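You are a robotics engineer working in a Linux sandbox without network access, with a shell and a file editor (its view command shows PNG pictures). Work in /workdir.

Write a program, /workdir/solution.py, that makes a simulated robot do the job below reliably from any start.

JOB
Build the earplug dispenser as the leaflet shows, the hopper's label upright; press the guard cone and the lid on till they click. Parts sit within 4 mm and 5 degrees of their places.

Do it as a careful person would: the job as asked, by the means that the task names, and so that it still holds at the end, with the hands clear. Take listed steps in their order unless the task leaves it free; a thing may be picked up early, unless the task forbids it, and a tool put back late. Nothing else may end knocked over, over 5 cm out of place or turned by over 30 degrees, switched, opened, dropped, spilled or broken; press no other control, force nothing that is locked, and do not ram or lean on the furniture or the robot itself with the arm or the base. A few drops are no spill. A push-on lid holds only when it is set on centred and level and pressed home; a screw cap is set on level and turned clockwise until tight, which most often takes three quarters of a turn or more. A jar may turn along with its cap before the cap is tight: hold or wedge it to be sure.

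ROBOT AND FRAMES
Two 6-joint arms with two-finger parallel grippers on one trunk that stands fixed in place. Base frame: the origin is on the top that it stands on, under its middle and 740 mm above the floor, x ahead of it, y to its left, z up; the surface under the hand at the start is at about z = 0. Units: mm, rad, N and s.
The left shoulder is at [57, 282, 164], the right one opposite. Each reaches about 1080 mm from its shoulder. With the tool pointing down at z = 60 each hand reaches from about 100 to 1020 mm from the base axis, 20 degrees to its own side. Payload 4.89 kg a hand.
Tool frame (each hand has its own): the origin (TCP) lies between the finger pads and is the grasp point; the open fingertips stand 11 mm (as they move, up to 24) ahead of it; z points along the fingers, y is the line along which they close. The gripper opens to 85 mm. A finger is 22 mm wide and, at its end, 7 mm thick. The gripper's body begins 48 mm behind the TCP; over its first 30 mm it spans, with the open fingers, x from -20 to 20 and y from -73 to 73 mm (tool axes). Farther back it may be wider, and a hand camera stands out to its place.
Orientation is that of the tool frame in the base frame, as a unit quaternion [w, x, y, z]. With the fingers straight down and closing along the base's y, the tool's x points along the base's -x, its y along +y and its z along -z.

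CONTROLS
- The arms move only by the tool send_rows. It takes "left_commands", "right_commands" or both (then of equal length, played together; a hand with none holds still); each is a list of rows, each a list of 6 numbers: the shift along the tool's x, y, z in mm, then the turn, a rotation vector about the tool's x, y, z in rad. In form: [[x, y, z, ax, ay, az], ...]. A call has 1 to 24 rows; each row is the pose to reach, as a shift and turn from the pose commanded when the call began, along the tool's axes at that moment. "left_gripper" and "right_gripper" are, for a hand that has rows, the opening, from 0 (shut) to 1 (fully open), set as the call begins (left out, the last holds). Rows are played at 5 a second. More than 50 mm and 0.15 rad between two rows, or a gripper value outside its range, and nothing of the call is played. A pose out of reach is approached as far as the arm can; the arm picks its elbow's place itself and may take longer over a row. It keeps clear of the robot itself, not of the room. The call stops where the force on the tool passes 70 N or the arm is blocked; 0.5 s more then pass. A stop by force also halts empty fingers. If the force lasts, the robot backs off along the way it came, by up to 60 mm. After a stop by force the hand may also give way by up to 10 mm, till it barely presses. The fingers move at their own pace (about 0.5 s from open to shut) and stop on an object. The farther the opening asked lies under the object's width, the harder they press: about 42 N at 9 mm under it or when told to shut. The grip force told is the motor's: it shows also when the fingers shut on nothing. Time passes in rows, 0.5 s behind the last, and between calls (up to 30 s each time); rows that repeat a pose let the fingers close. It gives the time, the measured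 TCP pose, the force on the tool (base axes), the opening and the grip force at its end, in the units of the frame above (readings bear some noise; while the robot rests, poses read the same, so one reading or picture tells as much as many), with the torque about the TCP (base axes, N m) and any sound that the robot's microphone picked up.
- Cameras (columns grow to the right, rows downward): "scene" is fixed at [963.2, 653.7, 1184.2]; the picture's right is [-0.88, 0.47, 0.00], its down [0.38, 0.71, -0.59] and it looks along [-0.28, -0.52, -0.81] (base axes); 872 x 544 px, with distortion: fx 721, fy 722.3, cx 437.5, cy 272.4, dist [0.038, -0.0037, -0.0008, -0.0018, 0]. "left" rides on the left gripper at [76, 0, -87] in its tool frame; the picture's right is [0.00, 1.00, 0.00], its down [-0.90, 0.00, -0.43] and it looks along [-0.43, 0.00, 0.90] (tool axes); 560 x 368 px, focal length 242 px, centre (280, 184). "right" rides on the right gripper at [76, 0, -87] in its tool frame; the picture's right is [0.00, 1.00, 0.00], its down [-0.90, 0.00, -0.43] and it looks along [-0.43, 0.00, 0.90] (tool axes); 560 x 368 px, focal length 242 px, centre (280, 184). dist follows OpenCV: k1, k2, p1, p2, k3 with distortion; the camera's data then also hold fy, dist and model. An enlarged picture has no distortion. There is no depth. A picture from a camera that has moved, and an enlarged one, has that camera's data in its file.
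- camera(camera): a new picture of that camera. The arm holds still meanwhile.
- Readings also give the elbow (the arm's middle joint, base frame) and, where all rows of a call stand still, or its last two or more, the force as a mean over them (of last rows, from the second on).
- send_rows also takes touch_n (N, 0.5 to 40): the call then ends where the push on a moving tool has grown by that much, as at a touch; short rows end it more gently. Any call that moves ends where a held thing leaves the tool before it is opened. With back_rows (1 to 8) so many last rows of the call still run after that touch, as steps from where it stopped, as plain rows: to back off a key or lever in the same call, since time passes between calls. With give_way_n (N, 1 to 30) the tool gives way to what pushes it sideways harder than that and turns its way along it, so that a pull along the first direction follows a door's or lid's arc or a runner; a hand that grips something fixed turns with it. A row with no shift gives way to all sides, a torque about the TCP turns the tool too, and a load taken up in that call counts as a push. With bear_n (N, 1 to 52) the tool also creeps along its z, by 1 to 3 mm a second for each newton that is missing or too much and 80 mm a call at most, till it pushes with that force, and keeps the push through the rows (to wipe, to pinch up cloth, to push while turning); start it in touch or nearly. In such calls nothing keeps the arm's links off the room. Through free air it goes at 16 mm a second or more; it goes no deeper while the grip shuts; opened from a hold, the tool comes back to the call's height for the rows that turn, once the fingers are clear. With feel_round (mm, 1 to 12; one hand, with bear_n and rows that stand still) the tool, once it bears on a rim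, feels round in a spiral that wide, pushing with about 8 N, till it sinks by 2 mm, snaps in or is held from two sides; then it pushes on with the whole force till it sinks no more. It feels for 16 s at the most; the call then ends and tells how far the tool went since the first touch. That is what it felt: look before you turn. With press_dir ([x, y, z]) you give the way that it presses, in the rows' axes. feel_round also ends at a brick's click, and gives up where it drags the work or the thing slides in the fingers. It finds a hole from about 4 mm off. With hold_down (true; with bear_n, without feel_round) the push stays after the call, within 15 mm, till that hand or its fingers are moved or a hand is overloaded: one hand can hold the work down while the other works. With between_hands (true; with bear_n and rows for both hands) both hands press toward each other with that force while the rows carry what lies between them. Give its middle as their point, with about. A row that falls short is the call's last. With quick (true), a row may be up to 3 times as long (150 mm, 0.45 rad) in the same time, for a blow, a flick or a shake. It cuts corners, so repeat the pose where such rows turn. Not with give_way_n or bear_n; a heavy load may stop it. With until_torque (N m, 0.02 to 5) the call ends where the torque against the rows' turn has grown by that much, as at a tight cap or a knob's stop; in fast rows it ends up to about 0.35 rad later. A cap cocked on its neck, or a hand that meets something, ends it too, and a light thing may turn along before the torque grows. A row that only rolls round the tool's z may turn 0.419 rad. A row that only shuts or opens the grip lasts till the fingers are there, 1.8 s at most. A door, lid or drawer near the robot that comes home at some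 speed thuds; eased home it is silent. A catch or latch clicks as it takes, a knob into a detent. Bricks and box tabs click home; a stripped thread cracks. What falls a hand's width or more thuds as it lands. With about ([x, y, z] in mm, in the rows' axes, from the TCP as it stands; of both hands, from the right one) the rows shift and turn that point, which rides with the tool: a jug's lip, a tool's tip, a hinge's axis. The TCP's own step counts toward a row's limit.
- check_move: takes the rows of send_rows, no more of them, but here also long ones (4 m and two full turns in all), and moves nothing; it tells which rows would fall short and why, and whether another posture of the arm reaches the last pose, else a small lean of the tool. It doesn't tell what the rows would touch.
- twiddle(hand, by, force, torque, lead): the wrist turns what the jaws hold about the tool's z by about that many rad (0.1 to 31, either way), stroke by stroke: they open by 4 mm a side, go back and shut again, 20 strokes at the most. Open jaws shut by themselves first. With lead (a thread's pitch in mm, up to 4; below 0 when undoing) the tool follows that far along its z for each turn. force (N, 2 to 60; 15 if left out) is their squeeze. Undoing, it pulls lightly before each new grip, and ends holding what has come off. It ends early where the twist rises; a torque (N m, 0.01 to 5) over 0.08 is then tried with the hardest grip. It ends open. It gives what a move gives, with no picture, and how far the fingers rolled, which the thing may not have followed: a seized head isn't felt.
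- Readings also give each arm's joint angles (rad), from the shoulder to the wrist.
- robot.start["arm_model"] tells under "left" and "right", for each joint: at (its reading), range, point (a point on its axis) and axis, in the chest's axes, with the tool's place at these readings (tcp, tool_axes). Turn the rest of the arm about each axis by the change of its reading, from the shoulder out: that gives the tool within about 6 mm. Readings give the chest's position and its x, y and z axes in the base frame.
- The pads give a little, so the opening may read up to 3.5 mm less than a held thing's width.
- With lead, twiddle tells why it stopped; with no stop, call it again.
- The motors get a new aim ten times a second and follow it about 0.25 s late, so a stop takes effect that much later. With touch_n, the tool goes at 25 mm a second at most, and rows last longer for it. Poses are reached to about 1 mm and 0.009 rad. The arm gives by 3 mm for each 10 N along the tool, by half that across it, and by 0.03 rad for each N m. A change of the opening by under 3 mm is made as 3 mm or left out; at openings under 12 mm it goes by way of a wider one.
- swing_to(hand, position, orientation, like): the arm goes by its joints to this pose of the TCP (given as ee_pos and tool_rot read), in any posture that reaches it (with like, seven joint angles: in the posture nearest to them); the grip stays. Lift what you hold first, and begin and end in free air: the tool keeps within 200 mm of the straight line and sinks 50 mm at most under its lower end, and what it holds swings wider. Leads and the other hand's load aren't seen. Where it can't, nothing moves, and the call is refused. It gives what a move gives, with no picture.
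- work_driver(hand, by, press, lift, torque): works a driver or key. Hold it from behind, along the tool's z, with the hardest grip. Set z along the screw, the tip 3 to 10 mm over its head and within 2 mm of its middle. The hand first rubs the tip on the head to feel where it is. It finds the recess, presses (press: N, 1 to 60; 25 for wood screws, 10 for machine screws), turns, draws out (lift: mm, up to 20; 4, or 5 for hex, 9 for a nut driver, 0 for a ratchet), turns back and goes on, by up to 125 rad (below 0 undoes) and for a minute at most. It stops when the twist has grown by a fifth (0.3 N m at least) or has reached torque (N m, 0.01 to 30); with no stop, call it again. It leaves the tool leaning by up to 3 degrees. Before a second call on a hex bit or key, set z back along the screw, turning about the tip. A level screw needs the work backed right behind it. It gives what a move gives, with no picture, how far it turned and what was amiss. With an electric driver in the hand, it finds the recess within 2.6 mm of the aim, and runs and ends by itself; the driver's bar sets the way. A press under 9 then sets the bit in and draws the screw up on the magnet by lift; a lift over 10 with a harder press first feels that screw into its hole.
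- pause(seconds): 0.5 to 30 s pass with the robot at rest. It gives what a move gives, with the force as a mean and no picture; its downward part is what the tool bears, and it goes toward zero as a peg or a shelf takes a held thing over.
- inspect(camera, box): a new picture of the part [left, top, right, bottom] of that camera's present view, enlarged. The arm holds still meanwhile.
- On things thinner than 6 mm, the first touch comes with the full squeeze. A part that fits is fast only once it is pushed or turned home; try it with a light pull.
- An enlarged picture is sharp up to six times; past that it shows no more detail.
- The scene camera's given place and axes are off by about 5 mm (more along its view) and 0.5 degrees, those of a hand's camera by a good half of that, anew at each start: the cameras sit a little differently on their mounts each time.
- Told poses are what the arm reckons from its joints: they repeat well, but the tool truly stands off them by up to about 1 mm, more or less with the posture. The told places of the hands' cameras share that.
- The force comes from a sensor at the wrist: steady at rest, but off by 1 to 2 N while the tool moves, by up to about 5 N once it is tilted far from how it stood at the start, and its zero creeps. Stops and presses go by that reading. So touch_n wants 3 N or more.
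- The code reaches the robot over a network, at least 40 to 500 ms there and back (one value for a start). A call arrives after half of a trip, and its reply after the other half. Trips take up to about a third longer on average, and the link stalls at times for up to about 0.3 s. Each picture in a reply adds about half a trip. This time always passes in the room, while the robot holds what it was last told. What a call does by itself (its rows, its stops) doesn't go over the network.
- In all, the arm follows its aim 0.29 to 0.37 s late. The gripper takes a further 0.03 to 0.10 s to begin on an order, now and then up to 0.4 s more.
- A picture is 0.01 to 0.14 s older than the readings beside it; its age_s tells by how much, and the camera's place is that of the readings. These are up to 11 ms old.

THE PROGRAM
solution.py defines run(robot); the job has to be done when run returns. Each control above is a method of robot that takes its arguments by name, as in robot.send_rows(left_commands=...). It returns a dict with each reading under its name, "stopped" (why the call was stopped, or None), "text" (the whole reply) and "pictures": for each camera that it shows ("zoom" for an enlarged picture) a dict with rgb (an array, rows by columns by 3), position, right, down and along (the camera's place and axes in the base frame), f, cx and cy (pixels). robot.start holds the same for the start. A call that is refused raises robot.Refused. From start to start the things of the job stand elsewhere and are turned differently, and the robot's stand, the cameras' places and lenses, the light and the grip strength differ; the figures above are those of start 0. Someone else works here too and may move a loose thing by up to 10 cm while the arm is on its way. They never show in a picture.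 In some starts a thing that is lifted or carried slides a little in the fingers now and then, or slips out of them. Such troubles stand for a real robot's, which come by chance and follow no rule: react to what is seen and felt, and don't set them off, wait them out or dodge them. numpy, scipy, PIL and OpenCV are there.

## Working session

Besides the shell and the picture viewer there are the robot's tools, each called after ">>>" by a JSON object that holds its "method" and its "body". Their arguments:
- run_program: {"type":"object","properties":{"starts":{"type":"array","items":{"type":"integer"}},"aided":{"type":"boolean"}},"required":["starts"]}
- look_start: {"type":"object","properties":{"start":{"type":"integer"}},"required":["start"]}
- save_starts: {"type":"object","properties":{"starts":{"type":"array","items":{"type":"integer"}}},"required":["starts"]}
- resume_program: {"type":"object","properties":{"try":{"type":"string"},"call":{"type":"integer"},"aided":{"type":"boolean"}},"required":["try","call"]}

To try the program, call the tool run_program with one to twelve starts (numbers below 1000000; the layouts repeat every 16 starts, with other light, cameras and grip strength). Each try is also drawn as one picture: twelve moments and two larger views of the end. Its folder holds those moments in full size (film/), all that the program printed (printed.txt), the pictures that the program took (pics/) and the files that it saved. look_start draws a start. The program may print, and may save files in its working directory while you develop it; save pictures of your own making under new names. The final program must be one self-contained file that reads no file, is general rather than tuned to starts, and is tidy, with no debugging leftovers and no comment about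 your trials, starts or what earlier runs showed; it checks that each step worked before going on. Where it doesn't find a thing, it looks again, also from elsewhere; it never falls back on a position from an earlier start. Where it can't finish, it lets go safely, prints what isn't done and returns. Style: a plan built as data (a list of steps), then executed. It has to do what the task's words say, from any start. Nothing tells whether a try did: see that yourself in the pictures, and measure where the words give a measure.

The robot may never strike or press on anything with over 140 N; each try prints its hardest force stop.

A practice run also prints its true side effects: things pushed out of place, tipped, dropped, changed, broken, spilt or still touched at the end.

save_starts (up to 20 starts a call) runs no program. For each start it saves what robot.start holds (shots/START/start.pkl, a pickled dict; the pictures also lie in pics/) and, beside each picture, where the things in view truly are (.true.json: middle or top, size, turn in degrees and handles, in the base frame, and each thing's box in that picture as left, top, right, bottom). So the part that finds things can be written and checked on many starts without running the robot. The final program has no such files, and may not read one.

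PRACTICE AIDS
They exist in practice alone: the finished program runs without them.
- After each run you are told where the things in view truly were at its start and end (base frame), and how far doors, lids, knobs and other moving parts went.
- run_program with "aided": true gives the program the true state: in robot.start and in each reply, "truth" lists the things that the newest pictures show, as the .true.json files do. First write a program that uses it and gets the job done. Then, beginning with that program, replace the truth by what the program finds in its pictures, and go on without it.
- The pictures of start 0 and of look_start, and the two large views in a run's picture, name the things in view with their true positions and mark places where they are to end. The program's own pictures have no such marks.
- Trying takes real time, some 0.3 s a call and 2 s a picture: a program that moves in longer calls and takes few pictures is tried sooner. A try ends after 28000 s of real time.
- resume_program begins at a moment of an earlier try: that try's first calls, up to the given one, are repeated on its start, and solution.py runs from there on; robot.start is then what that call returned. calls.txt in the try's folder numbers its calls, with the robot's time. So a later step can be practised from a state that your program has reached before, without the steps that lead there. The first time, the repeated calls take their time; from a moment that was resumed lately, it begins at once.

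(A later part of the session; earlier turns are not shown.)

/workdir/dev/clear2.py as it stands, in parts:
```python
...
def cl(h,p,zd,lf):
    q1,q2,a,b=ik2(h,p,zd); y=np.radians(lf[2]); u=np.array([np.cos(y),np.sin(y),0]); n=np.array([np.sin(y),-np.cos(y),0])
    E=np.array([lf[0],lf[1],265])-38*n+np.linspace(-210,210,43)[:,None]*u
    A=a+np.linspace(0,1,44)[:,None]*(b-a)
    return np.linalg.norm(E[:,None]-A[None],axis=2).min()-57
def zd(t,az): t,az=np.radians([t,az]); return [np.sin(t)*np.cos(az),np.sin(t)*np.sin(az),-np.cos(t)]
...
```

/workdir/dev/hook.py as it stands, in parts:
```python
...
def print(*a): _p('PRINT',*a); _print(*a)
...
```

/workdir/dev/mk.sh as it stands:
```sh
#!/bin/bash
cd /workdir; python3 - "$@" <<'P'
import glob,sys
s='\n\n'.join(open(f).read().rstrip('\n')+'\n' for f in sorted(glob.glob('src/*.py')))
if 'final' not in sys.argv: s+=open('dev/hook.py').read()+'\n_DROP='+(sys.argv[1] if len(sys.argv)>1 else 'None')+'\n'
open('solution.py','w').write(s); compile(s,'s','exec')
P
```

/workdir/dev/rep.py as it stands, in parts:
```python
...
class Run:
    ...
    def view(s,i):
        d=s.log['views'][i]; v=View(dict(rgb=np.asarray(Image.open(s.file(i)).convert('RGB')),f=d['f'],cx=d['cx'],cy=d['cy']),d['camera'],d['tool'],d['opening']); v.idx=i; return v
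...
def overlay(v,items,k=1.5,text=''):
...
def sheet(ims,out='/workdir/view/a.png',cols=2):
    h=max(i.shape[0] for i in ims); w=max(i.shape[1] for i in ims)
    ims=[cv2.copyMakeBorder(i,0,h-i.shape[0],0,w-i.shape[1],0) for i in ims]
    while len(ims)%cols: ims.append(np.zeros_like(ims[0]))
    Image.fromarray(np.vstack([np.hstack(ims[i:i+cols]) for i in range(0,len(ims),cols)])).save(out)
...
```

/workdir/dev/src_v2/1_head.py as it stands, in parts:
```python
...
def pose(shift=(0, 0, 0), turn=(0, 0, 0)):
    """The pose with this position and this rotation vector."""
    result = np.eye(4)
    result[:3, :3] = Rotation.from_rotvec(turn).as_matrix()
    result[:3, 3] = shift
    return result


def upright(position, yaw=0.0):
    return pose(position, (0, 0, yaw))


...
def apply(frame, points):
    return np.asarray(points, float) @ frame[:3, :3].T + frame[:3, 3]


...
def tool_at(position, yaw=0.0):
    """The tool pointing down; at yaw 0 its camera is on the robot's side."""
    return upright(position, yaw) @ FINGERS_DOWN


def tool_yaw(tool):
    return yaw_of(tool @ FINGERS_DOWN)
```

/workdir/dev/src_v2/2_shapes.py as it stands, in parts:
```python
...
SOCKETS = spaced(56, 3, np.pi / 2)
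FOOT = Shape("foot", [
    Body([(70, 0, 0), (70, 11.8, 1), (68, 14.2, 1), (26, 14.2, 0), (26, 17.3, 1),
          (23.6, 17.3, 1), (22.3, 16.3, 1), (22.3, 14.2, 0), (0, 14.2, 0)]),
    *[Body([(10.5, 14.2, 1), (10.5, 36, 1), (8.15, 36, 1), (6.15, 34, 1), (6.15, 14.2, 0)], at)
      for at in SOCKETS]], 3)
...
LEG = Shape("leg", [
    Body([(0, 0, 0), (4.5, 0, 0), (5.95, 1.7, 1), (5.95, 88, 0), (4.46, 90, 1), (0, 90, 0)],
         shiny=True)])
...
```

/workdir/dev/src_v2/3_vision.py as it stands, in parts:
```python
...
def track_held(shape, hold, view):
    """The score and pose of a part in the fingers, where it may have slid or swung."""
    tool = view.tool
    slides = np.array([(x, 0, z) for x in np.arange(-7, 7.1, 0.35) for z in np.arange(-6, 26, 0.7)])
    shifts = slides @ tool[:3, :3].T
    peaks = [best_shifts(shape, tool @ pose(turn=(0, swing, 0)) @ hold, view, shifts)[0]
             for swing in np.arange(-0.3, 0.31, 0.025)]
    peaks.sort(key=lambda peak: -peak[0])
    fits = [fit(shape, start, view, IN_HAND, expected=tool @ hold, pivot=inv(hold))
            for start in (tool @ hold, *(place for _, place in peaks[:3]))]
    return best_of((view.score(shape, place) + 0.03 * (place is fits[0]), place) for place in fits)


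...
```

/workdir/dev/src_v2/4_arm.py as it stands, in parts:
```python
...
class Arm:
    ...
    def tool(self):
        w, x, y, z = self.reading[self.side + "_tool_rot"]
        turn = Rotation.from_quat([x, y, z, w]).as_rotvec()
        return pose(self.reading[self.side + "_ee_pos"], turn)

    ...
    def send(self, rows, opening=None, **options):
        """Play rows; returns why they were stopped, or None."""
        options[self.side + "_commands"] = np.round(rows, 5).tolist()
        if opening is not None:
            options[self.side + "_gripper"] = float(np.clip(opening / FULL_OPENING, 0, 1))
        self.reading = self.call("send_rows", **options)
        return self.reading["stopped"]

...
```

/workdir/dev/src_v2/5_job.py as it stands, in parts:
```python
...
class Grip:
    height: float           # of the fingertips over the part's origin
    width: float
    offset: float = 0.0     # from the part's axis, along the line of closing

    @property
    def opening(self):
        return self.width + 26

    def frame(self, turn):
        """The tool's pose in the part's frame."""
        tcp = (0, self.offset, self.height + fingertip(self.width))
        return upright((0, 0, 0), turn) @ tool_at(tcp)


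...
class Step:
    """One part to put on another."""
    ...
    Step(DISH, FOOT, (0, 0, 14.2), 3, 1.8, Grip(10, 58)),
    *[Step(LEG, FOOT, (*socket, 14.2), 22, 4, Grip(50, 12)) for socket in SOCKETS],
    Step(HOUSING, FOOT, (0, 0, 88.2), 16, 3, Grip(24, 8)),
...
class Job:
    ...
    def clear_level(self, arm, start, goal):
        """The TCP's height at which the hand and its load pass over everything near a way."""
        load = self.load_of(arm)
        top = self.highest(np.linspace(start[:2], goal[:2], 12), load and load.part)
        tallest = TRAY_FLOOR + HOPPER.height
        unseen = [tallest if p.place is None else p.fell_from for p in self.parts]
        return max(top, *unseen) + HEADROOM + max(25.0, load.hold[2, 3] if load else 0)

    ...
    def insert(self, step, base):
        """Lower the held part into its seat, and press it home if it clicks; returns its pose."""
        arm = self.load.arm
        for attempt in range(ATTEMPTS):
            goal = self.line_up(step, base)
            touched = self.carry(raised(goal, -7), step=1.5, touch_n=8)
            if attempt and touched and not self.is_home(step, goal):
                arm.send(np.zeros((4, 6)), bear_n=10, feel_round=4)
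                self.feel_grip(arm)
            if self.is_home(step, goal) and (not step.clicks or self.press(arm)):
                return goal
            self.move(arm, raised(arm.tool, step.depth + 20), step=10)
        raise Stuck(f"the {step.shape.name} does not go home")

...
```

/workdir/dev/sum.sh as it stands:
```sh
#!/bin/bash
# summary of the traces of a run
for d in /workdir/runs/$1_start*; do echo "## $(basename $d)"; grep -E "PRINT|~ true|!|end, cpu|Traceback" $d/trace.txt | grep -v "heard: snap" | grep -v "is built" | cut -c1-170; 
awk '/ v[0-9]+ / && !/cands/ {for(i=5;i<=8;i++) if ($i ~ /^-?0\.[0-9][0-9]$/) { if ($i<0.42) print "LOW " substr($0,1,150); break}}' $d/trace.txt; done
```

```bash
cd /workdir && cat > dev/mc.py <<'P'
import numpy as np, json
src=open('dev/clear2.py').read().split("print(ik2")[0]; exec(src)
L={2:(222,-94,90),14:(237,-30,97),15:(204,-33,84)}
rows=[]
for i in range(16):
    T=json.load(open(f'shots/{i}/pics/000_scene.true.json'))['things']; d={t['name']:t for t in T}
    lf=L.get(i) or (*d['leaflet']['centre'][:2],d['leaflet']['yaw'])
    f=d['dispenser foot']; legs=[t['centre'][:2] for t in T if t['name']=='dispenser leg']
    fy=np.radians(f['yaw']); socks=[np.array(f['centre'][:2])+56*np.array([np.cos(a+fy),np.sin(a+fy)]) for a in np.radians([90,210,330])]
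    v=[0,0,-1]
    tray=min([cl('right',[*p,78],v,lf) for p in legs]+[cl('right',[*d['catch dish']['centre'][:2],33],v,lf),cl('right',[*d['wheel housing']['centre'][:2],52],v,lf)])
    out=[round(tray)]
    for t in (0,15,25):
        out.append((round(cl('right',[*f['centre'][:2],43],zd(t,0),lf)),round(min(cl('right',[*s,81],zd(t,0),lf) for s in socks)),round(cl('right',[*f['centre'][:2],130],zd(t,0),lf))))
    print(i,lf,f['centre'][:2],d['leg tray']['centre'][:2],d['hopper tray']['centre'][:2],out)
    rows.append([*lf,*f['centre'][:2],*d['leg tray']['centre'][:2],d['leg tray']['yaw'],*d['hopper tray']['centre'][:2],d['hopper tray']['yaw']])
R=np.array(rows); np.set_printoptions(suppress=True,precision=2,linewidth=160)
print(R.mean(0),R.std(0),R.min(0),R.max(0),np.corrcoef(R.T),sep='\n')
np.save('dev/layouts.npy',R)
P
python3 dev/mc.py
```

```text
0 (189.0, -82.0, 87.0) [502.0, -23.0] [476.0, -318.0] [478.0, 264.0] [-27, (40, 35, 55), (51, 47, 69), (54, 50, 74)]
1 (216.0, -62.0, 80.0) [628.0, -88.0] [527.0, -378.0] [552.0, 202.0] [-21, (-2, -13, 13), (9, 1, 28), (11, 5, 33)]
2 (222, -94, 90) [573.0, -3.0] [505.0, -323.0] [526.0, 255.0] [9, (54, 45, 72), (68, 62, 88), (71, 68, 94)]
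3 (195.0, -71.0, 80.0) [534.0, -94.0] [524.0, -367.0] [531.0, 187.0] [-38, (7, -2, 23), (16, 8, 36), (18, 11, 41)]
4 (206.0, 94.0, 95.0) [604.0, 29.0] [531.0, -287.0] [513.0, 289.0] [125, (96, 83, 116), (108, 99, 133), (109, 104, 139)]
5 (219.0, 49.0, 91.0) [505.0, -35.0] [527.0, -284.0] [526.0, 244.0] [88, (111, 107, 133), (122, 119, 148), (123, 122, 154)]
6 (189.0, 37.0, 99.0) [471.0, 70.0] [501.0, -210.0] [500.0, 331.0] [82, (105, 94, 128), (119, 111, 145), (123, 117, 152)]
7 (213.0, -100.0, 80.0) [523.0, -30.0] [525.0, -287.0] [529.0, 242.0] [-29, (35, 26, 50), (46, 38, 62), (49, 42, 68)]
8 (214.0, 47.0, 97.0) [545.0, 8.0] [532.0, -251.0] [551.0, 248.0] [95, (102, 89, 125), (115, 105, 142), (117, 109, 148)]
9 (215.0, -15.0, 98.0) [608.0, -22.0] [545.0, -312.0] [521.0, 238.0] [46, (62, 52, 82), (76, 70, 100), (79, 76, 106)]
10 (224.0, -101.0, 83.0) [595.0, -38.0] [516.0, -305.0] [539.0, 225.0] [-11, (31, 22, 47), (43, 37, 61), (46, 42, 67)]
11 (210.0, 22.0, 91.0) [526.0, -32.0] [519.0, -301.0] [528.0, 271.0] [61, (83, 73, 104), (94, 87, 119), (95, 90, 125)]
12 (230.0, -71.0, 82.0) [505.0, 12.0] [533.0, -243.0] [522.0, 296.0] [0, (60, 57, 76), (72, 70, 91), (76, 74, 97)]
13 (199.0, -21.0, 79.0) [523.0, -95.0] [534.0, -335.0] [513.0, 184.0] [9, (28, 21, 45), (36, 30, 58), (37, 32, 63)]
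14 (237, -30, 97) [513.0, -45.0] [567.0, -305.0] [524.0, 238.0] [49, (113, 111, 134), (125, 124, 150), (127, 127, 156)]
15 (204, -33, 84) [630.0, -6.0] [512.0, -280.0] [533.0, 292.0] [3, (2, -11, 18), (15, 6, 35), (19, 12, 41)]
[ 211.38  -26.94   88.31  549.06  -24.5   523.38 -299.12   89.56  524.12  250.38   86.12]
[13.43 59.18  7.09 48.47 43.03 19.4  41.52  8.82 17.44 38.95  9.45]
[ 189. -101.   79.  471.  -95.  476. -378.   76.  478.  184.   69.]
[ 237.   94.   99.  630.   70.  567. -210.  106.  552.  331.  104.]
[[ 1.   -0.18  0.08  0.17 -0.07  0.63  0.02 -0.07  0.52 -0.1  -0.15]
 [-0.18  1.    0.66 -0.08  0.41  0.23  0.43 -0.07 -0.06  0.36  0.06]
 [ 0.08  0.66  1.   -0.13  0.63  0.17  0.5   0.02 -0.19  0.49 -0.02]
 [ 0.17 -0.08 -0.13  1.   -0.16  0.12 -0.41  0.42  0.5  -0.2  -0.01]
 [-0.07  0.41  0.63 -0.16  1.   -0.26  0.86  0.21 -0.31  0.93  0.23]
 [ 0.63  0.23  0.17  0.12 -0.26  1.   -0.07 -0.14  0.47 -0.33 -0.07]
 [ 0.02  0.43  0.5  -0.41  0.86 -0.07  1.   -0.06 -0.2   0.82  0.32]
 [-0.07 -0.07  0.02  0.42  0.21 -0.14 -0.06  1.   -0.33  0.24  0.03]
 [ 0.52 -0.06 -0.19  0.5  -0.31  0.47 -0.2  -0.33  1.   -0.38 -0.18]
 [-0.1   0.36  0.49 -0.2   0.93 -0.33  0.82  0.24 -0.38  1.    0.39]
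 [-0.15  0.06 -0.02 -0.01  0.23 -0.07  0.32  0.03 -0.18  0.39  1.  ]]
```

```bash
cd /workdir && cat > dev/mc2.py <<'P'
import numpy as np
exec(open('dev/clear2.py').read().split("print(ik2")[0])
R=np.load('dev/layouts.npy'); rng=np.random.default_rng(0)
# undo the common turn about the base
th=np.radians(R[:,2]-90); rot=lambda p,a: np.stack([p[...,0]*np.cos(a)-p[...,1]*np.sin(a),p[...,0]*np.sin(a)+p[...,1]*np.cos(a)],-1)
S=rng.multivariate_normal(R.mean(0),np.cov(R.T),6000); lo,hi=R.min(0),R.max(0); pad=(hi-lo)*.07
S=S[((S>lo-pad)&(S<hi+pad)).all(1)][:1500]
res=[]
for s in S:
    lf=s[:3]; f=s[3:5]; a=np.radians(s[7]-90); v=[0,0,-1]
    P=[(*(s[5:7]+rot(np.array(o),a)),z) for o,z in (((85,-75),78),((85,45),78),((0,62),33),((-70,-40),52))]
    tray=min(cl('right',p,v,lf) for p in P)
    fy=rng.uniform(0,2.1); socks=[f+56*np.array([np.cos(q+fy),np.sin(q+fy)]) for q in np.radians([90,210,330])]
    res.append([tray,*[min(cl('right',[*q,81],zd(t,0),lf) for q in socks) for t in (0,15,25)],cl('right',[*f,43],v,lf)])
res=np.array(res); print(len(res))
for th in (-30,-40,-45,-50): print('tray <',th,(res[:,0]<th).mean())
for k,n in ((1,'leg 0'),(2,'leg 15'),(3,'leg 25'),(4,'dish')):
    left=res[:,k]-np.minimum(res[:,0],0)*.8
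    print(n,[(th,round((left<th).mean(),3)) for th in (0,-10,-15,-20,-25,-30)])
P
python3 dev/mc2.py
```

```text
1500
tray < -30 0.048666666666666664
tray < -40 0.023333333333333334
tray < -45 0.011333333333333334
tray < -50 0.005333333333333333
leg 0 [(0, np.float64(0.005)), (-10, np.float64(0.001)), (-15, np.float64(0.001)), (-20, np.float64(0.0)), (-25, np.float64(0.0)), (-30, np.float64(0.0))]
leg 15 [(0, np.float64(0.001)), (-10, np.float64(0.0)), (-15, np.float64(0.0)), (-20, np.float64(0.0)), (-25, np.float64(0.0)), (-30, np.float64(0.0))]
leg 25 [(0, np.float64(0.0)), (-10, np.float64(0.0)), (-15, np.float64(0.0)), (-20, np.float64(0.0)), (-25, np.float64(0.0)), (-30, np.float64(0.0))]
dish [(0, np.float64(0.001)), (-10, np.float64(0.0)), (-15, np.float64(0.0)), (-20, np.float64(0.0)), (-25, np.float64(0.0)), (-30, np.float64(0.0))]
```

```bash
cd /workdir && ls runs | sed 's/_start.*//' | uniq -c | tr '\n' ' '; echo; for r in 018 019 020; do for d in runs/${r}_start*; do awk -v d=$(basename $d) '/held/ {s=$0; sub(/.*change \[/,"",s); sub(/\].*/,"",s); n=split(s,a,", "); if (sqrt(a[1]^2+a[2]^2+a[3]^2)>2.5) print d, $2, $5, $6, s} /PRINT|left the|thud/ && !/is built/ {print d, substr($0,1,140)}' $d/trace.txt; done; done
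```

```text
      1 002       1 003       1 004       1 005       1 006       1 007       1 008       1 009       8 010       1 011       9 012      12 013       6 014       6 015       3 016       3 017      12 018      12 019      12 020       6 021      12 022 
018_start52 #121 stopped in   262 #121       ! send_rows stopped in row 7 (right hand): the held thing left the tool; the commanded pose is now the measured one
018_start52   262 #121       ! send_rows stopped in row 7 (right hand): the held thing left the tool; the commanded pose is now the measured one
018_start52   262 #121 PRINT The wheel housing: it slipped out of the fingers.
018_start52 #122 stopped in   263 #122       ! send_rows stopped in row 3 (right hand): the held thing left the tool; the commanded pose is now the measured one
018_start52   263 #122       ! send_rows stopped in row 3 (right hand): the held thing left the tool; the commanded pose is now the measured one
018_start52   265 #123 PRINT The wheel housing: the right arm met something.
018_start55 #123 wheel housing -0.1, 0.0, 7.2
018_start55 #209 lid 0.67 -0.2, 0.4, 7.0
018_start59 #123 wheel housing 0.2, -0.0, 22.6
018_start62 #33 stopped in   115 #33       ! send_rows stopped in row 11 (right hand): the held thing left the tool; the commanded pose is now the measured one
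018_start62   115 #33       ! send_rows stopped in row 11 (right hand): the held thing left the tool; the commanded pose is now the measured one
018_start62   115 #33 PRINT The catch dish: it slipped out of the fingers.
018_start62 #138 wheel housing 0.2, 0.0, 14.7
019_start66 #166 guard cone 0.2, -0.1, 5.1
019_start66 #189 hopper 0.48 0.0, 0.2, 10.2
019_start67   356 #146       ! send_rows heard: thud
019_start67 #146 stopped in   356 #146       ! send_rows stopped in row 6 (left hand): the held thing left the tool; the commanded pose is now the measured one
019_start67   356 #146       ! send_rows stopped in row 6 (left hand): the held thing left the tool; the commanded pose is now the measured one
019_start67   357 #147 PRINT The metering wheel: it slipped out of the fingers.
019_start67 #206 hopper 0.56 0.0, 0.2, 4.1
019_start69 #56 leg 0.70 0.3, -0.0, 5.5
019_start72 #34 stopped in   120 #34       ! send_rows stopped in row 16 (right hand): the held thing left the tool; the commanded pose is now the measured one
019_start72   120 #34       ! send_rows stopped in row 16 (right hand): the held thing left the tool; the commanded pose is now the measured one
019_start72   122 #35 PRINT The catch dish: it slipped out of the fingers.
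019_start74 #52 leg 0.69 0.7, 0.1, 6.9
019_start74 #197 hopper 0.55 -0.0, 0.1, 6.0
019_start75 #190 hopper 0.52 -0.0, 0.0, 6.1
020_start77 #189 hopper 0.55 0.0, 0.0, 5.9
020_start78 #190 hopper 0.56 0.0, 0.1, 4.1
020_start79 #121 wheel housing 0.0, 0.0, 4.1
020_start79 #210 lid 0.54 0.2, -0.1, 6.6
020_start82 #189 hopper 0.54 0.0, 0.2, 6.8
020_start84 #189 hopper 0.55 -0.0, 0.0, 7.0
020_start86 #190 hopper 0.52 0.0, 0.3, 4.2
```

```bash
cd /workdir && python3 - <<'P'
import re
def sub(f,a,b):
    s=open(f).read(); assert s.count(a)==1,(f,a,s.count(a)); open(f,'w').write(s.replace(a,b))
J='src/5_job.py'; V='src/3_vision.py'
sub(J,"""    offset: float = 0.0     # from the part's axis, along the line of closing
""","""    offset: float = 0.0     # from the part's axis, along the line of closing
    lean: float = 0.0       # of the hand toward its camera, to keep the upper arm high
""")
sub(J,"return upright((0, 0, 0), turn) @ tool_at(tcp)\n","return upright((0, 0, 0), turn) @ tool_at(tcp) @ pose(turn=(0, -self.lean, 0))\n")
sub(J,"*[Step(LEG, FOOT, (*socket, 14.2), 22, 4, Grip(50, 12)) for socket in SOCKETS],","*[Step(LEG, FOOT, (*socket, 14.2), 22, 4, Grip(50, 12, lean=0.35)) for socket in SOCKETS],")
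sub(J,"max(25.0, load.hold[2, 3] if load else 0)","max(25.0, inv(load.hold)[2, 3] if load else 0)")
sub(J,"arm.send(np.zeros((4, 6)), bear_n=10, feel_round=4)","down = (-arm.tool[2, :3]).tolist()\n                arm.send(np.zeros((4, 6)), bear_n=10, feel_round=4, press_dir=down)")
sub(V,"shifts = slides @ tool[:3, :3].T","shifts = apply(tool_at((0, 0, 0), tool_yaw(tool)), slides)")
P
dev/mk.sh
```

```text
(no output)
```

>>> {"method": "run_program", "body": {"starts": [15,1,3,6], "aided": true}}

```text
start 15: the program ran to its end; ended at 484 s after 221 calls; force stops 0; side effects: none; picture: runs/023_start15/film.png
truly, at the start (base frame, mm): dispenser foot middle [630.0, -6.0, 18.0], turned -61.0 degrees; dispenser leg middle [614.0, -331.0, 49.0], turned 105.0 degrees; dispenser leg middle [598.0, -273.0, 49.0], turned 105.0 degrees; dispenser leg middle [583.0, -215.0, 49.0], turned 105.0 degrees; catch dish middle [496.0, -220.0, 16.0], turned 105.0 degrees; wheel housing middle [455.0, -337.0, 32.0], turned 105.0 degrees; metering wheel middle [615.0, 256.0, 18.0], turned 104.0 degrees; clear hopper middle [469.0, 341.0, 52.0], turned 140.0 degrees; guard cone middle [561.0, 390.0, 18.0], turned 99.0 degrees; hopper lid middle [499.0, 225.0, 21.0], turned 104.0 degrees; hopper tray middle [533.0, 292.0, 6.0], turned 104.0 degrees; leg tray middle [512.0, -280.0, 12.0], turned 105.0 degrees
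truly, at the end (base frame, mm): dispenser foot middle [630.0, -6.0, 18.0], turned -61.0 degrees; dispenser leg middle [582.0, 23.0, 59.0], turned 133.0 degrees; dispenser leg middle [628.0, -62.0, 59.0], turned 133.0 degrees; dispenser leg middle [679.0, 21.0, 59.0], turned 105.0 degrees; catch dish middle [630.0, -7.0, 26.0], turned 113.0 degrees; wheel housing middle [621.0, -1.0, 116.0], turned 59.0 degrees; metering wheel middle [630.0, -6.0, 118.0], turned 119.0 degrees; clear hopper middle [630.0, -7.0, 166.0], turned 138.0 degrees; guard cone middle [630.0, -6.0, 146.0], turned 97.0 degrees; hopper lid middle [630.0, -7.0, 223.0], turned 103.0 degrees; leg tray middle [512.0, -280.0, 12.0], turned 105.0 degrees; hopper tray middle [533.0, 292.0, 6.0], turned 104.0 degrees; leaflet middle [205.0, -33.0, 133.0], turned 85.0 degrees
The dispenser is built.

start 1: the program ran to its end; ended at 501 s after 224 calls; force stops 0; side effects: none; picture: runs/023_start1/film.png
truly, at the start (base frame, mm): dispenser foot middle [628.0, -88.0, 18.0], turned 41.0 degrees; dispenser leg middle [597.0, -468.0, 49.0], turned 79.0 degrees; dispenser leg middle [608.0, -409.0, 49.0], turned 79.0 degrees; dispenser leg middle [619.0, -350.0, 49.0], turned 79.0 degrees; catch dish middle [539.0, -317.0, 16.0], turned 79.0 degrees; wheel housing middle [451.0, -404.0, 32.0], turned 79.0 degrees; metering wheel middle [621.0, 146.0, 18.0], turned 90.0 degrees; clear hopper middle [487.0, 254.0, 52.0], turned 90.0 degrees; guard cone middle [586.0, 256.0, 18.0], turned 63.0 degrees; hopper lid middle [501.0, 146.0, 21.0], turned 90.0 degrees; leg tray middle [527.0, -378.0, 12.0], turned 79.0 degrees; hopper tray middle [552.0, 202.0, 6.0], turned 90.0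 degrees; leaflet middle [216.0, -62.0, 133.0], turned 80.0 degrees
truly, at the end (base frame, mm): dispenser foot middle [628.0, -88.0, 18.0], turned 41.0 degrees; dispenser leg middle [592.0, -45.0, 59.0], turned 60.0 degrees; dispenser leg middle [609.0, -141.0, 59.0], turned 60.0 degrees; dispenser leg middle [683.0, -77.0, 59.0], turned 79.0 degrees; catch dish middle [628.0, -88.0, 26.0], turned 89.0 degrees; wheel housing middle [622.0, -80.0, 116.0], turned 40.0 degrees; metering wheel middle [628.0, -88.0, 118.0], turned 101.0 degrees; clear hopper middle [628.0, -88.0, 166.0], turned 90.0 degrees; guard cone middle [628.0, -88.0, 146.0], turned 83.0 degrees; hopper lid middle [628.0, -88.0, 223.0], turned 90.0 degrees; leg tray middle [527.0, -378.0, 12.0], turned 79.0 degrees; hopper tray middle [552.0, 201.0, 6.0], turned 90.0 degrees; leaflet middle [250.0, -79.0, 133.0], turned 90.0 degrees
The dispenser is built.

start 3: the program ran to its end; ended at 526 s after 225 calls; force stops 0; side effects: none; picture: runs/023_start3/film.png
truly, at the start (base frame, mm): dispenser foot middle [534.0, -94.0, 18.0], turned -120.0 degrees; dispenser leg middle [613.0, -438.0, 49.0], turned 93.0 degrees; dispenser leg middle [609.0, -378.0, 49.0], turned 93.0 degrees; dispenser leg middle [606.0, -318.0, 49.0], turned 93.0 degrees; catch dish middle [521.0, -305.0, 16.0], turned 93.0 degrees; wheel housing middle [456.0, -411.0, 32.0], turned 93.0 degrees; metering wheel middle [576.0, 110.0, 18.0], turned 69.0 degrees; clear hopper middle [489.0, 259.0, 52.0], turned 69.0 degrees; guard cone middle [592.0, 209.0, 18.0], turned -106.0 degrees; hopper lid middle [464.0, 153.0, 21.0], turned 69.0 degrees; hopper tray middle [531.0, 187.0, 6.0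], turned 69.0 degrees; leaflet middle [195.0, -71.0, 133.0], turned 80.0 degrees; leg tray middle [524.0, -367.0, 12.0], turned 93.0 degrees
truly, at the end (base frame, mm): dispenser foot middle [533.0, -95.0, 18.0], turned -120.0 degrees; dispenser leg middle [582.0, -122.0, 59.0], turned 93.0 degrees; dispenser leg middle [533.0, -39.0, 59.0], turned 53.0 degrees; dispenser leg middle [485.0, -123.0, 59.0], turned 94.0 degrees; catch dish middle [533.0, -95.0, 26.0], turned 53.0 degrees; wheel housing middle [524.0, -100.0, 116.0], turned 120.0 degrees; metering wheel middle [532.0, -95.0, 118.0], turned 60.0 degrees; clear hopper middle [533.0, -95.0, 166.0], turned 68.0 degrees; guard cone middle [533.0, -95.0, 146.0], turned -106.0 degrees; hopper lid middle [533.0, -95.0, 223.0], turned 69.0 degrees; leg tray middle [524.0, -367.0, 12.0], turned 93.0 degrees; hopper tray middle [531.0, 187.0, 6.0], turned 69.0 degrees; leaflet middle [232.0, -87.0, 133.0], turned 90.0 degrees
The dispenser is built.

start 6: the program ran to its end; ended at 532 s after 223 calls; force stops 0; side effects: none; picture: runs/023_start6/film.png
truly, at the start (base frame, mm): dispenser foot middle [471.0, 70.0, 18.0], turned 80.0 degrees; dispenser leg middle [578.0, -292.0, 49.0], turned 84.0 degrees; dispenser leg middle [584.0, -233.0, 49.0], turned 84.0 degrees; dispenser leg middle [590.0, -173.0, 49.0], turned 84.0 degrees; catch dish middle [507.0, -148.0, 16.0], turned 84.0 degrees; wheel housing middle [427.0, -243.0, 32.0], turned 84.0 degrees; metering wheel middle [577.0, 286.0, 18.0], turned 98.0 degrees; clear hopper middle [429.0, 374.0, 52.0], turned 98.0 degrees; guard cone middle [520.0, 385.0, 18.0], turned -71.0 degrees; hopper lid middle [458.0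, 269.0, 21.0], turned 98.0 degrees; leg tray middle [501.0, -210.0, 12.0], turned 84.0 degrees; hopper tray middle [500.0, 331.0, 6.0], turned 98.0 degrees; leaflet middle [189.0, 37.0, 133.0], turned 99.0 degrees
truly, at the end (base frame, mm): dispenser foot middle [471.0, 69.0, 18.0], turned 80.0 degrees; dispenser leg middle [490.0, 17.0, 59.0], turned 84.0 degrees; dispenser leg middle [416.0, 79.0, 59.0], turned 114.0 degrees; dispenser leg middle [508.0, 112.0, 59.0], turned 114.0 degrees; catch dish middle [471.0, 69.0, 26.0], turned 65.0 degrees; wheel housing middle [461.0, 71.0, 116.0], turned 80.0 degrees; metering wheel middle [471.0, 69.0, 118.0], turned 80.0 degrees; clear hopper middle [472.0, 69.0, 166.0], turned 97.0 degrees; guard cone middle [471.0, 70.0, 146.0], turned -41.0 degrees; hopper lid middle [472.0, 69.0, 223.0], turned 98.0 degrees; hopper tray middle [500.0, 331.0, 6.0], turned 98.0 degrees; leg tray middle [501.0, -210.0, 12.0], turned 84.0 degrees; leaflet middle [217.0, 37.0, 133.0], turned 93.0 degrees
The dispenser is built.
```

```bash
cd /workdir && dev/sum.sh 023; grep -A22 -m1 "== leg" runs/023_start15/trace.txt | cut -c1-200; grep -h is_home runs/023_start*/trace.txt | cut -c1-90 | awk 'NR%9>=2 && NR%9<=4'; python3 - <<'P'
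import pickle,glob,numpy as np
for d in sorted(glob.glob('runs/023_start*')):
    L=pickle.load(open(d+'/log.pkl','rb')); last=None; print(d)
    for i,v in enumerate(L['views']):
        t=[x for x in v['truth'] or [] if x['name']=='leaflet']
        if t and (t[0]['centre'],t[0]['yaw'])!=last: last=(t[0]['centre'],t[0]['yaw']); print('  ',i,v['call'],v['tool'][:3,3].round(),last)
P
```

```text
## 023_start1
  501 #224 end, cpu 98
LOW   146 #50    v17 leg 0.33 [597.7, -467.9, 4.2] t[0.0, 0.0] y-0.0 moved 0.4    TRUE [597, -468, 49] t0 y79 | [608, -409, 49] t0 y79 | [619, -350, 49] t
LOW   188 #72    v24 leg 0.38 [608.2, -409.0, 4.2] t[0.1, 0.0] y-0.0 moved 0.2    TRUE [592, -46, 59] t0 y60 | [608, -409, 49] t0 y79 | [619, -350, 49] t0
## 023_start15
  380 #170       ~ true in-hand change [0.8, 0.8, -3.0] tilt 0 open 17.6 at [631.0, -7.0, 146.0]
  484 #221 end, cpu 101
## 023_start3
  526 #225 end, cpu 98
LOW   153 #50    v17 leg 0.40 [609.8, -377.4, 4.2] t[0.1, -0.1] y-0.0 moved 1.0    TRUE [613, -438, 49] t0 y93 | [609, -378, 49] t0 y93 | [606, -318, 49] 
LOW   198 #73    v24 leg 0.29 [606.9, -318.1, 4.1] t[0.1, -0.1] y-0.0 moved 0.3    TRUE [613, -438, 49] t0 y93 | [533, -39, 59] t0 y53 | [606, -318, 49] t
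LOW   198 #73    v24 leg 0.39 [607.0, -318.3, 4.1] t[0.0, 0.0] y-0.0 moved 0.6    TRUE [613, -438, 49] t0 y93 | [533, -39, 59] t0 y53 | [606, -318, 49] t0
LOW   241 #95    v31 leg 0.30 [613.2, -437.8, 4.1] t[0.1, -0.1] y-0.0 moved 0.7    TRUE [613, -438, 49] t0 y93 | [533, -39, 59] t0 y53 | [485, -123, 59] t
LOW   241 #95    v31 leg 0.41 [613.6, -437.9, 4.0] t[0.0, 0.0] y-0.0 moved 1.1    TRUE [613, -438, 49] t0 y93 | [533, -39, 59] t0 y53 | [485, -123, 59] t0
## 023_start6
  532 #223 end, cpu 98
LOW   152 #49    v17 leg 0.37 [590.1, -173.4, 4.1] t[0.1, 0.0] y0.0 moved 0.1    TRUE [578, -292, 49] t0 y84 | [584, -233, 49] t0 y84 | [590, -173, 49] t0
LOW   196 #71    v24 leg 0.39 [583.7, -232.8, 4.1] t[0.1, 0.0] y0.0 moved 0.4    TRUE [578, -292, 49] t0 y84 | [584, -233, 49] t0 y84 | [508, 112, 59] t0 
LOW   242 #93    v31 leg 0.39 [578.6, -293.1, 4.1] t[0.0, 0.1] y0.0 moved 0.3    TRUE [578, -292, 49] t0 y84 | [416, 79, 59] t0 y114 | [508, 112, 59] t0 y
  129 #43 == leg
  135 #46    v16 leg 0.60 [614.0, -330.7, 4.0] t[0.0, -0.0] y0.0 moved 1.8    TRUE [614, -331, 49] t0 y105 | [598, -273, 49] t0 y105 | [583, -215, 49] t0 y105
  135 #46    v16 leg 0.70 [613.9, -330.5, 4.1] t[0.0, -0.1] y0.0 moved 1.9    TRUE [614, -331, 49] t0 y105 | [598, -273, 49] t0 y105 | [583, -215, 49] t0 y105
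  135 #46    v16 leg 0.69 [613.9, -330.6, 4.2] t[0.0, -0.1] y0.0 moved 0.1    TRUE [614, -331, 49] t0 y105 | [598, -273, 49] t0 y105 | [583, -215, 49] t0 y105
  142 #49    v17 leg 0.44 [613.9, -330.8, 4.2] t[0.0, -0.1] y0.0 moved 0.2    TRUE [614, -331, 49] t0 y105 | [598, -273, 49] t0 y105 | [583, -215, 49] t0 y105
  142 #49    v17 leg 0.77 [613.6, -330.7, 4.3] t[0.0, 0.0] y0.0 moved 0.4    TRUE [614, -331, 49] t0 y105 | [598, -273, 49] t0 y105 | [583, -215, 49] t0 y105
  142 #49    v17 leg 0.65 [613.7, -330.8, 4.3] t[0.0, 0.0] y0.0 moved 0.1    TRUE [614, -331, 49] t0 y105 | [598, -273, 49] t0 y105 | [583, -215, 49] t0 y105
  146 #52    v18 held leg 0.61 [613.4, -331.7, 34.0] t[0.1, 0.6] y1.0 change [0.1, -0.1, -0.3] [0.1, -0.2, -1.1]    TRUE [613, -331, 78] t0 y104 | [598, -273, 49] t0 y105 | [583, -215, 49] t0 y105
  154 #56    v19 held leg 0.61 [582.6, 22.4, 71.7] t[-0.2, 0.1] y28.3 change [0.0, 0.0, -0.0] [-0.0, -0.0, 0.2]    TRUE [583, 22, 116] t0 y132 | [598, -273, 49] t0 y105 | [583, -215, 49] t0 y105
  154 #57    v20 foot 0.65 [629.7, -6.3, -0.1] t[0.1, 0.1] y58.7 moved 0.2    TRUE [630, -6, 18] t0 y-61
  158 #59    v21 held leg 0.59 [581.1, 23.3, 41.9] t[0.1, -0.4] y28.8 change [-0.0, -0.0, 0.0] [-0.0, -0.0, 0.0]    TRUE [581, 23, 87] t1 y132 | [598, -273, 49] t0 y105 | [583, -215, 49] t0 y105
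  164 #60    is_home True [0.2, 0.2, 0.2] t[0.1, 0.0] y0.1
  169 #65    v22 leg 0.68 [581.1, 22.9, 14.8] t[0.1, -0.1] y28.7 moved 1.0    TRUE [582, 23, 59] t0 y132 | [598, -273, 49] t0 y105 | [583, -215, 49] t0 y105
  169 #65 == leg
  174 #68    v23 leg 0.67 [598.7, -272.9, 4.0] t[-0.0, 0.0] y-0.0 moved 1.7    TRUE [582, 23, 59] t0 y132 | [598, -273, 49] t0 y105 | [583, -215, 49] t0 y105
  174 #68    v23 leg 0.70 [598.5, -272.8, 4.1] t[0.0, -0.0] y-0.0 moved 1.8    TRUE [582, 23, 59] t0 y132 | [598, -273, 49] t0 y105 | [583, -215, 49] t0 y105
  174 #68    v23 leg 0.78 [598.5, -272.8, 4.1] t[0.1, -0.0] y0.0 moved 0.0    TRUE [582, 23, 59] t0 y132 | [598, -273, 49] t0 y105 | [583, -215, 49] t0 y105
  181 #71    v24 leg 0.46 [598.8, -272.9, 4.2] t[0.1, -0.0] y0.0 moved 0.3    TRUE [582, 23, 59] t0 y132 | [598, -273, 49] t0 y105 | [583, -215, 49] t0 y105
  181 #71    v24 leg 0.76 [598.6, -272.8, 4.3] t[0.0, 0.0] y0.0 moved 0.3    TRUE [582, 23, 59] t0 y132 | [598, -273, 49] t0 y105 | [583, -215, 49] t0 y105
  181 #71    v24 leg 0.68 [598.6, -272.8, 4.3] t[0.0, 0.0] y0.0 moved 0.1    TRUE [582, 23, 59] t0 y132 | [598, -273, 49] t0 y105 | [583, -215, 49] t0 y105
  185 #74    v25 held leg 0.59 [597.7, -273.8, 34.1] t[0.0, 0.4] y0.8 change [0.2, -0.5, -0.3] [0.1, -0.2, -0.9]    TRUE [582, 23, 59] t0 y132 | [598, -273, 79] t0 y104 | [583, -215, 49] t0 y105
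  194 #78    v26 held leg 0.59 [627.7, -62.5, 71.3] t[0.1, 0.1] y28.6 change [-0.0, -0.0, -0.0] [-0.0, -0.2, 0.2]    TRUE [582, 23, 59] t0 y132 | [628, -63, 116] t0 y132 | [583, -215, 49] t0 y105
  194 #79    v27 foot 0.73 [629.3, -6.3, 0.0] t[0.0, 0.1] y58.8 moved 0.4    TRUE [630, -6, 18] t0 y-61
  169 #61    is_home True [-0.0, 0.6, 0.3] t[-0.1, -0.3] y-0.2
  211 #83    is_home True [-0.1, 0.2, 0.5] t[0.2, 0.0] y0.4
  252 #105    is_home True [0.2, 0.5, 0.1] t[-0.2, -0.2] y-0.3
  164 #60    is_home True [0.2, 0.2, 0.2] t[0.1, 0.0] y0.1
  203 #82    is_home True [0.3, -0.0, 0.1] t[-0.0, -0.0] y0.4
  242 #104    is_home True [-0.1, 0.1, -0.1] t[-0.0, 0.1] y0.4
  179 #62    is_home True [0.4, -0.4, 0.0] t[0.0, 0.3] y-0.4
  222 #84    is_home True [0.3, -0.6, 0.2] t[-0.2, 0.0] y0.2
  266 #106    is_home True [0.2, -0.4, 0.1] t[0.1, 0.1] y0.0
  176 #60    is_home True [0.3, 0.4, 0.3] t[-0.0, -0.2] y0.0
  222 #82    is_home True [0.1, 0.1, 0.2] t[-0.3, 0.1] y0.2
  267 #104    is_home True [0.2, 0.2, -0.2] t[0.0, -0.2] y0.1
runs/023_start1
   0 2 [490. 300. 300.] ([216.0, -62.0, 133.0], 80.0)
   9 25 [ 539. -316.  141.] ([219.0, -64.0, 133.0], 81.0)
   10 28 [ 539. -318.   34.] ([224.0, -66.0, 133.0], 82.0)
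   19 57 [592. -45. 145.] ([250.0, -79.0, 133.0], 90.0)
runs/023_start15
   1 4 [ 490. -300.  300.] ([204.0, -33.0, 133.0], 84.0)
   19 56 [583.  23. 146.] ([205.0, -33.0, 133.0], 85.0)
runs/023_start3
   0 2 [490. 300. 300.] ([195.0, -71.0, 133.0], 80.0)
   1 4 [ 490. -300.  300.] ([201.0, -73.0, 133.0], 82.0)
   9 25 [ 518. -308.  141.] ([207.0, -76.0, 133.0], 84.0)
   10 28 [ 521. -306.   33.] ([212.0, -78.0, 133.0], 85.0)
   19 58 [534. -38. 144.] ([230.0, -87.0, 133.0], 90.0)
   33 102 [ 581. -122.  147.] ([232.0, -87.0, 133.0], 90.0)
runs/023_start6
   0 2 [490. 300. 300.] ([191.0, 37.0, 133.0], 99.0)
   44 135 [581. 286.  97.] ([200.0, 35.0, 133.0], 97.0)
   45 138 [577. 285.  43.] ([202.0, 34.0, 133.0], 96.0)
   46 142 [577. 286.  73.] ([203.0, 34.0, 133.0], 96.0)
   54 167 [471.  68. 216.] ([216.0, 37.0, 133.0], 93.0)
   59 183 [430. 415.  93.] ([217.0, 37.0, 133.0], 93.0)
```

```bash
cd /workdir && sed -i 's/lean=0.35/lean=0.26/' src/5_job.py && python3 - <<'P'
import sys; sys.argv=['x']; __name__='m'
exec(open('dev/rep.py').read())
ims=[]
for r,i in (('21:46',16),('21:46',24),('21:49',24),('21:50',24)):
    R=Run(r); v=R.view(i); print(r,i,v.tool[:3,3].round(),[(t['centre'],t['tilt'],t['yaw']) for t in R.log['views'][i]['truth'] if t['name'].endswith('leg')])
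    ims.append(overlay(v,[],1.3,f'{r} {i}'))
sheet(ims)
print([t for t in R.log['views'][24]['truth'] if t['name'].endswith(('leg','leg tray'))])
P
```

```text
21:46 16 [539.   5. 240.] [([651.0, -380.0, 49.0], 0, 90.0), ([629.0, 12.0, 6.0], 90, 44.0), ([652.0, -260.0, 49.0], 0, 90.0)]
21:46 24 [543. -90. 240.] [([543.0, -91.0, 59.0], 0, 82.0), ([629.0, 12.0, 6.0], 90, 44.0), ([457.0, -48.0, 59.0], 0, 102.0)]
21:49 24 [ 624. -338.  240.] [([630.0, -286.0, 16.0], 82, -159.0), ([609.0, -208.0, 45.0], 0, 29.0), ([592.0, -45.0, 59.0], 0, 35.0)]
21:50 24 [ 590. -326.  240.] [([615.0, -4.0, 59.0], 0, 126.0), ([587.0, -326.0, 49.0], 7, 115.0), ([591.0, -133.0, 6.0], 90, 60.0)]
[{'name': 'dispenser leg', 'centre': [615.0, -4.0, 59.0], 'size': [12.0, 12.0, 90.0], 'yaw': 126.0, 'tilt': 0, 'foot_top_z': [14.0, 104.0]}, {'name': 'dispenser leg', 'centre': [587.0, -326.0, 49.0], 'size': [12.0, 12.0, 90.0], 'yaw': 115.0, 'tilt': 7, 'foot_top_z': [4.0, 95.0]}, {'name': 'dispenser leg', 'centre': [591.0, -133.0, 6.0], 'size': [12.0, 12.0, 90.0], 'yaw': 60.0, 'tilt': 90, 'foot_top_z': [-2.0, 14.0]}, {'name': 'leg tray', 'centre': [505.0, -323.0, 12.0], 'size': [240.0, 280.0, 24.0], 'yaw': 97.0, 'tilt': 0, 'foot_top_z': [0.0, 24.0]}]
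```

View /workdir/view/a.png

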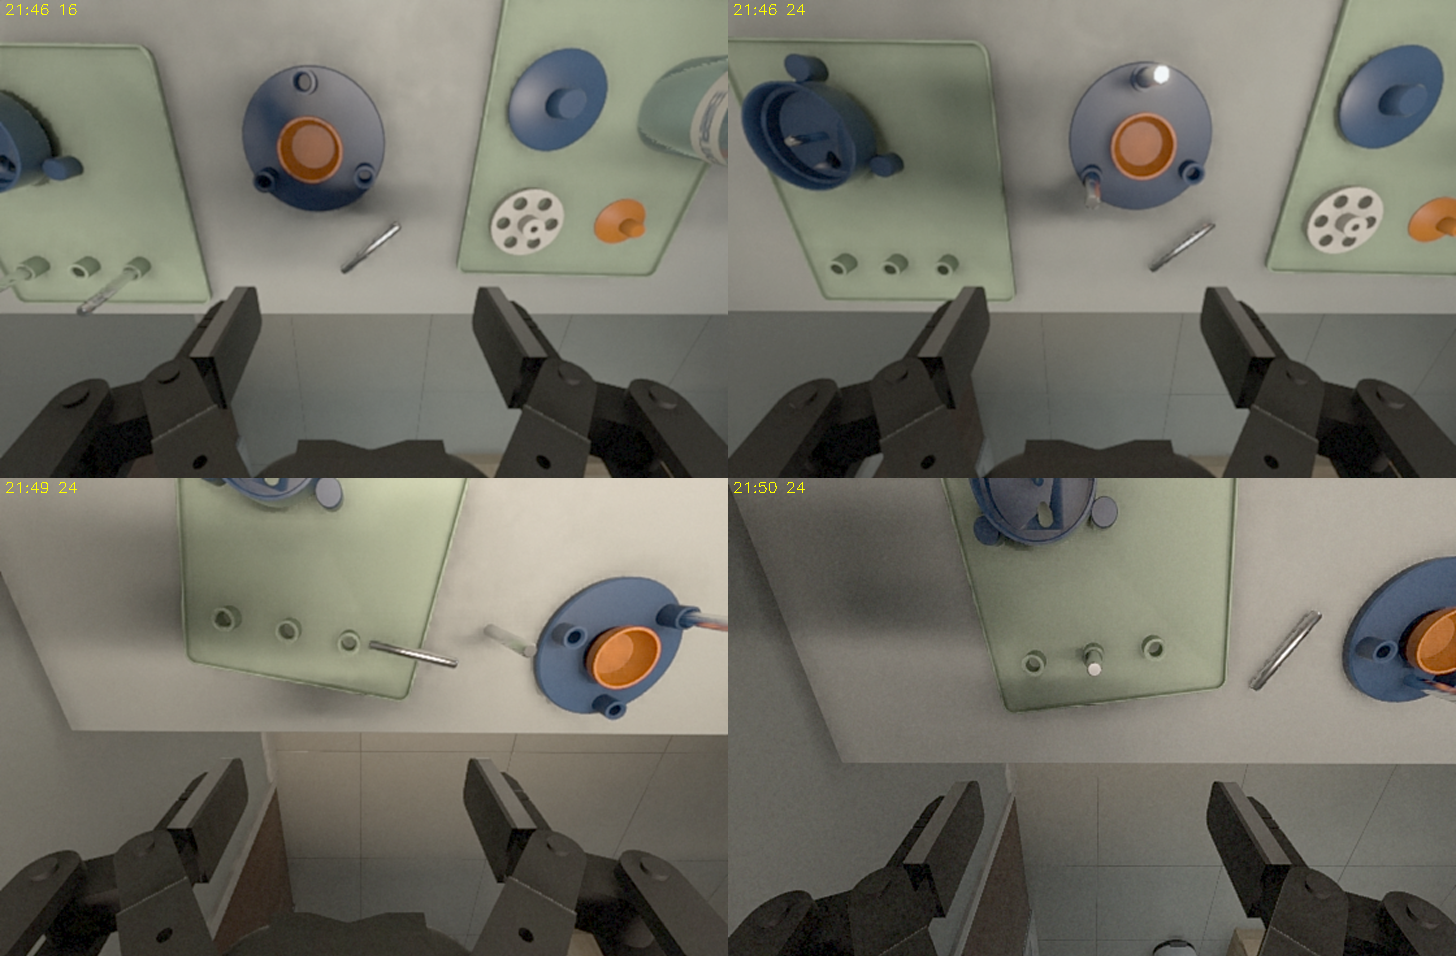

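```bash
cd /workdir && dev/mk.sh "dict(shapes=['leg'],calls=[2,3,3,3,3,3,4],most=9,scatter=1)"
```

```text
(no output)
```

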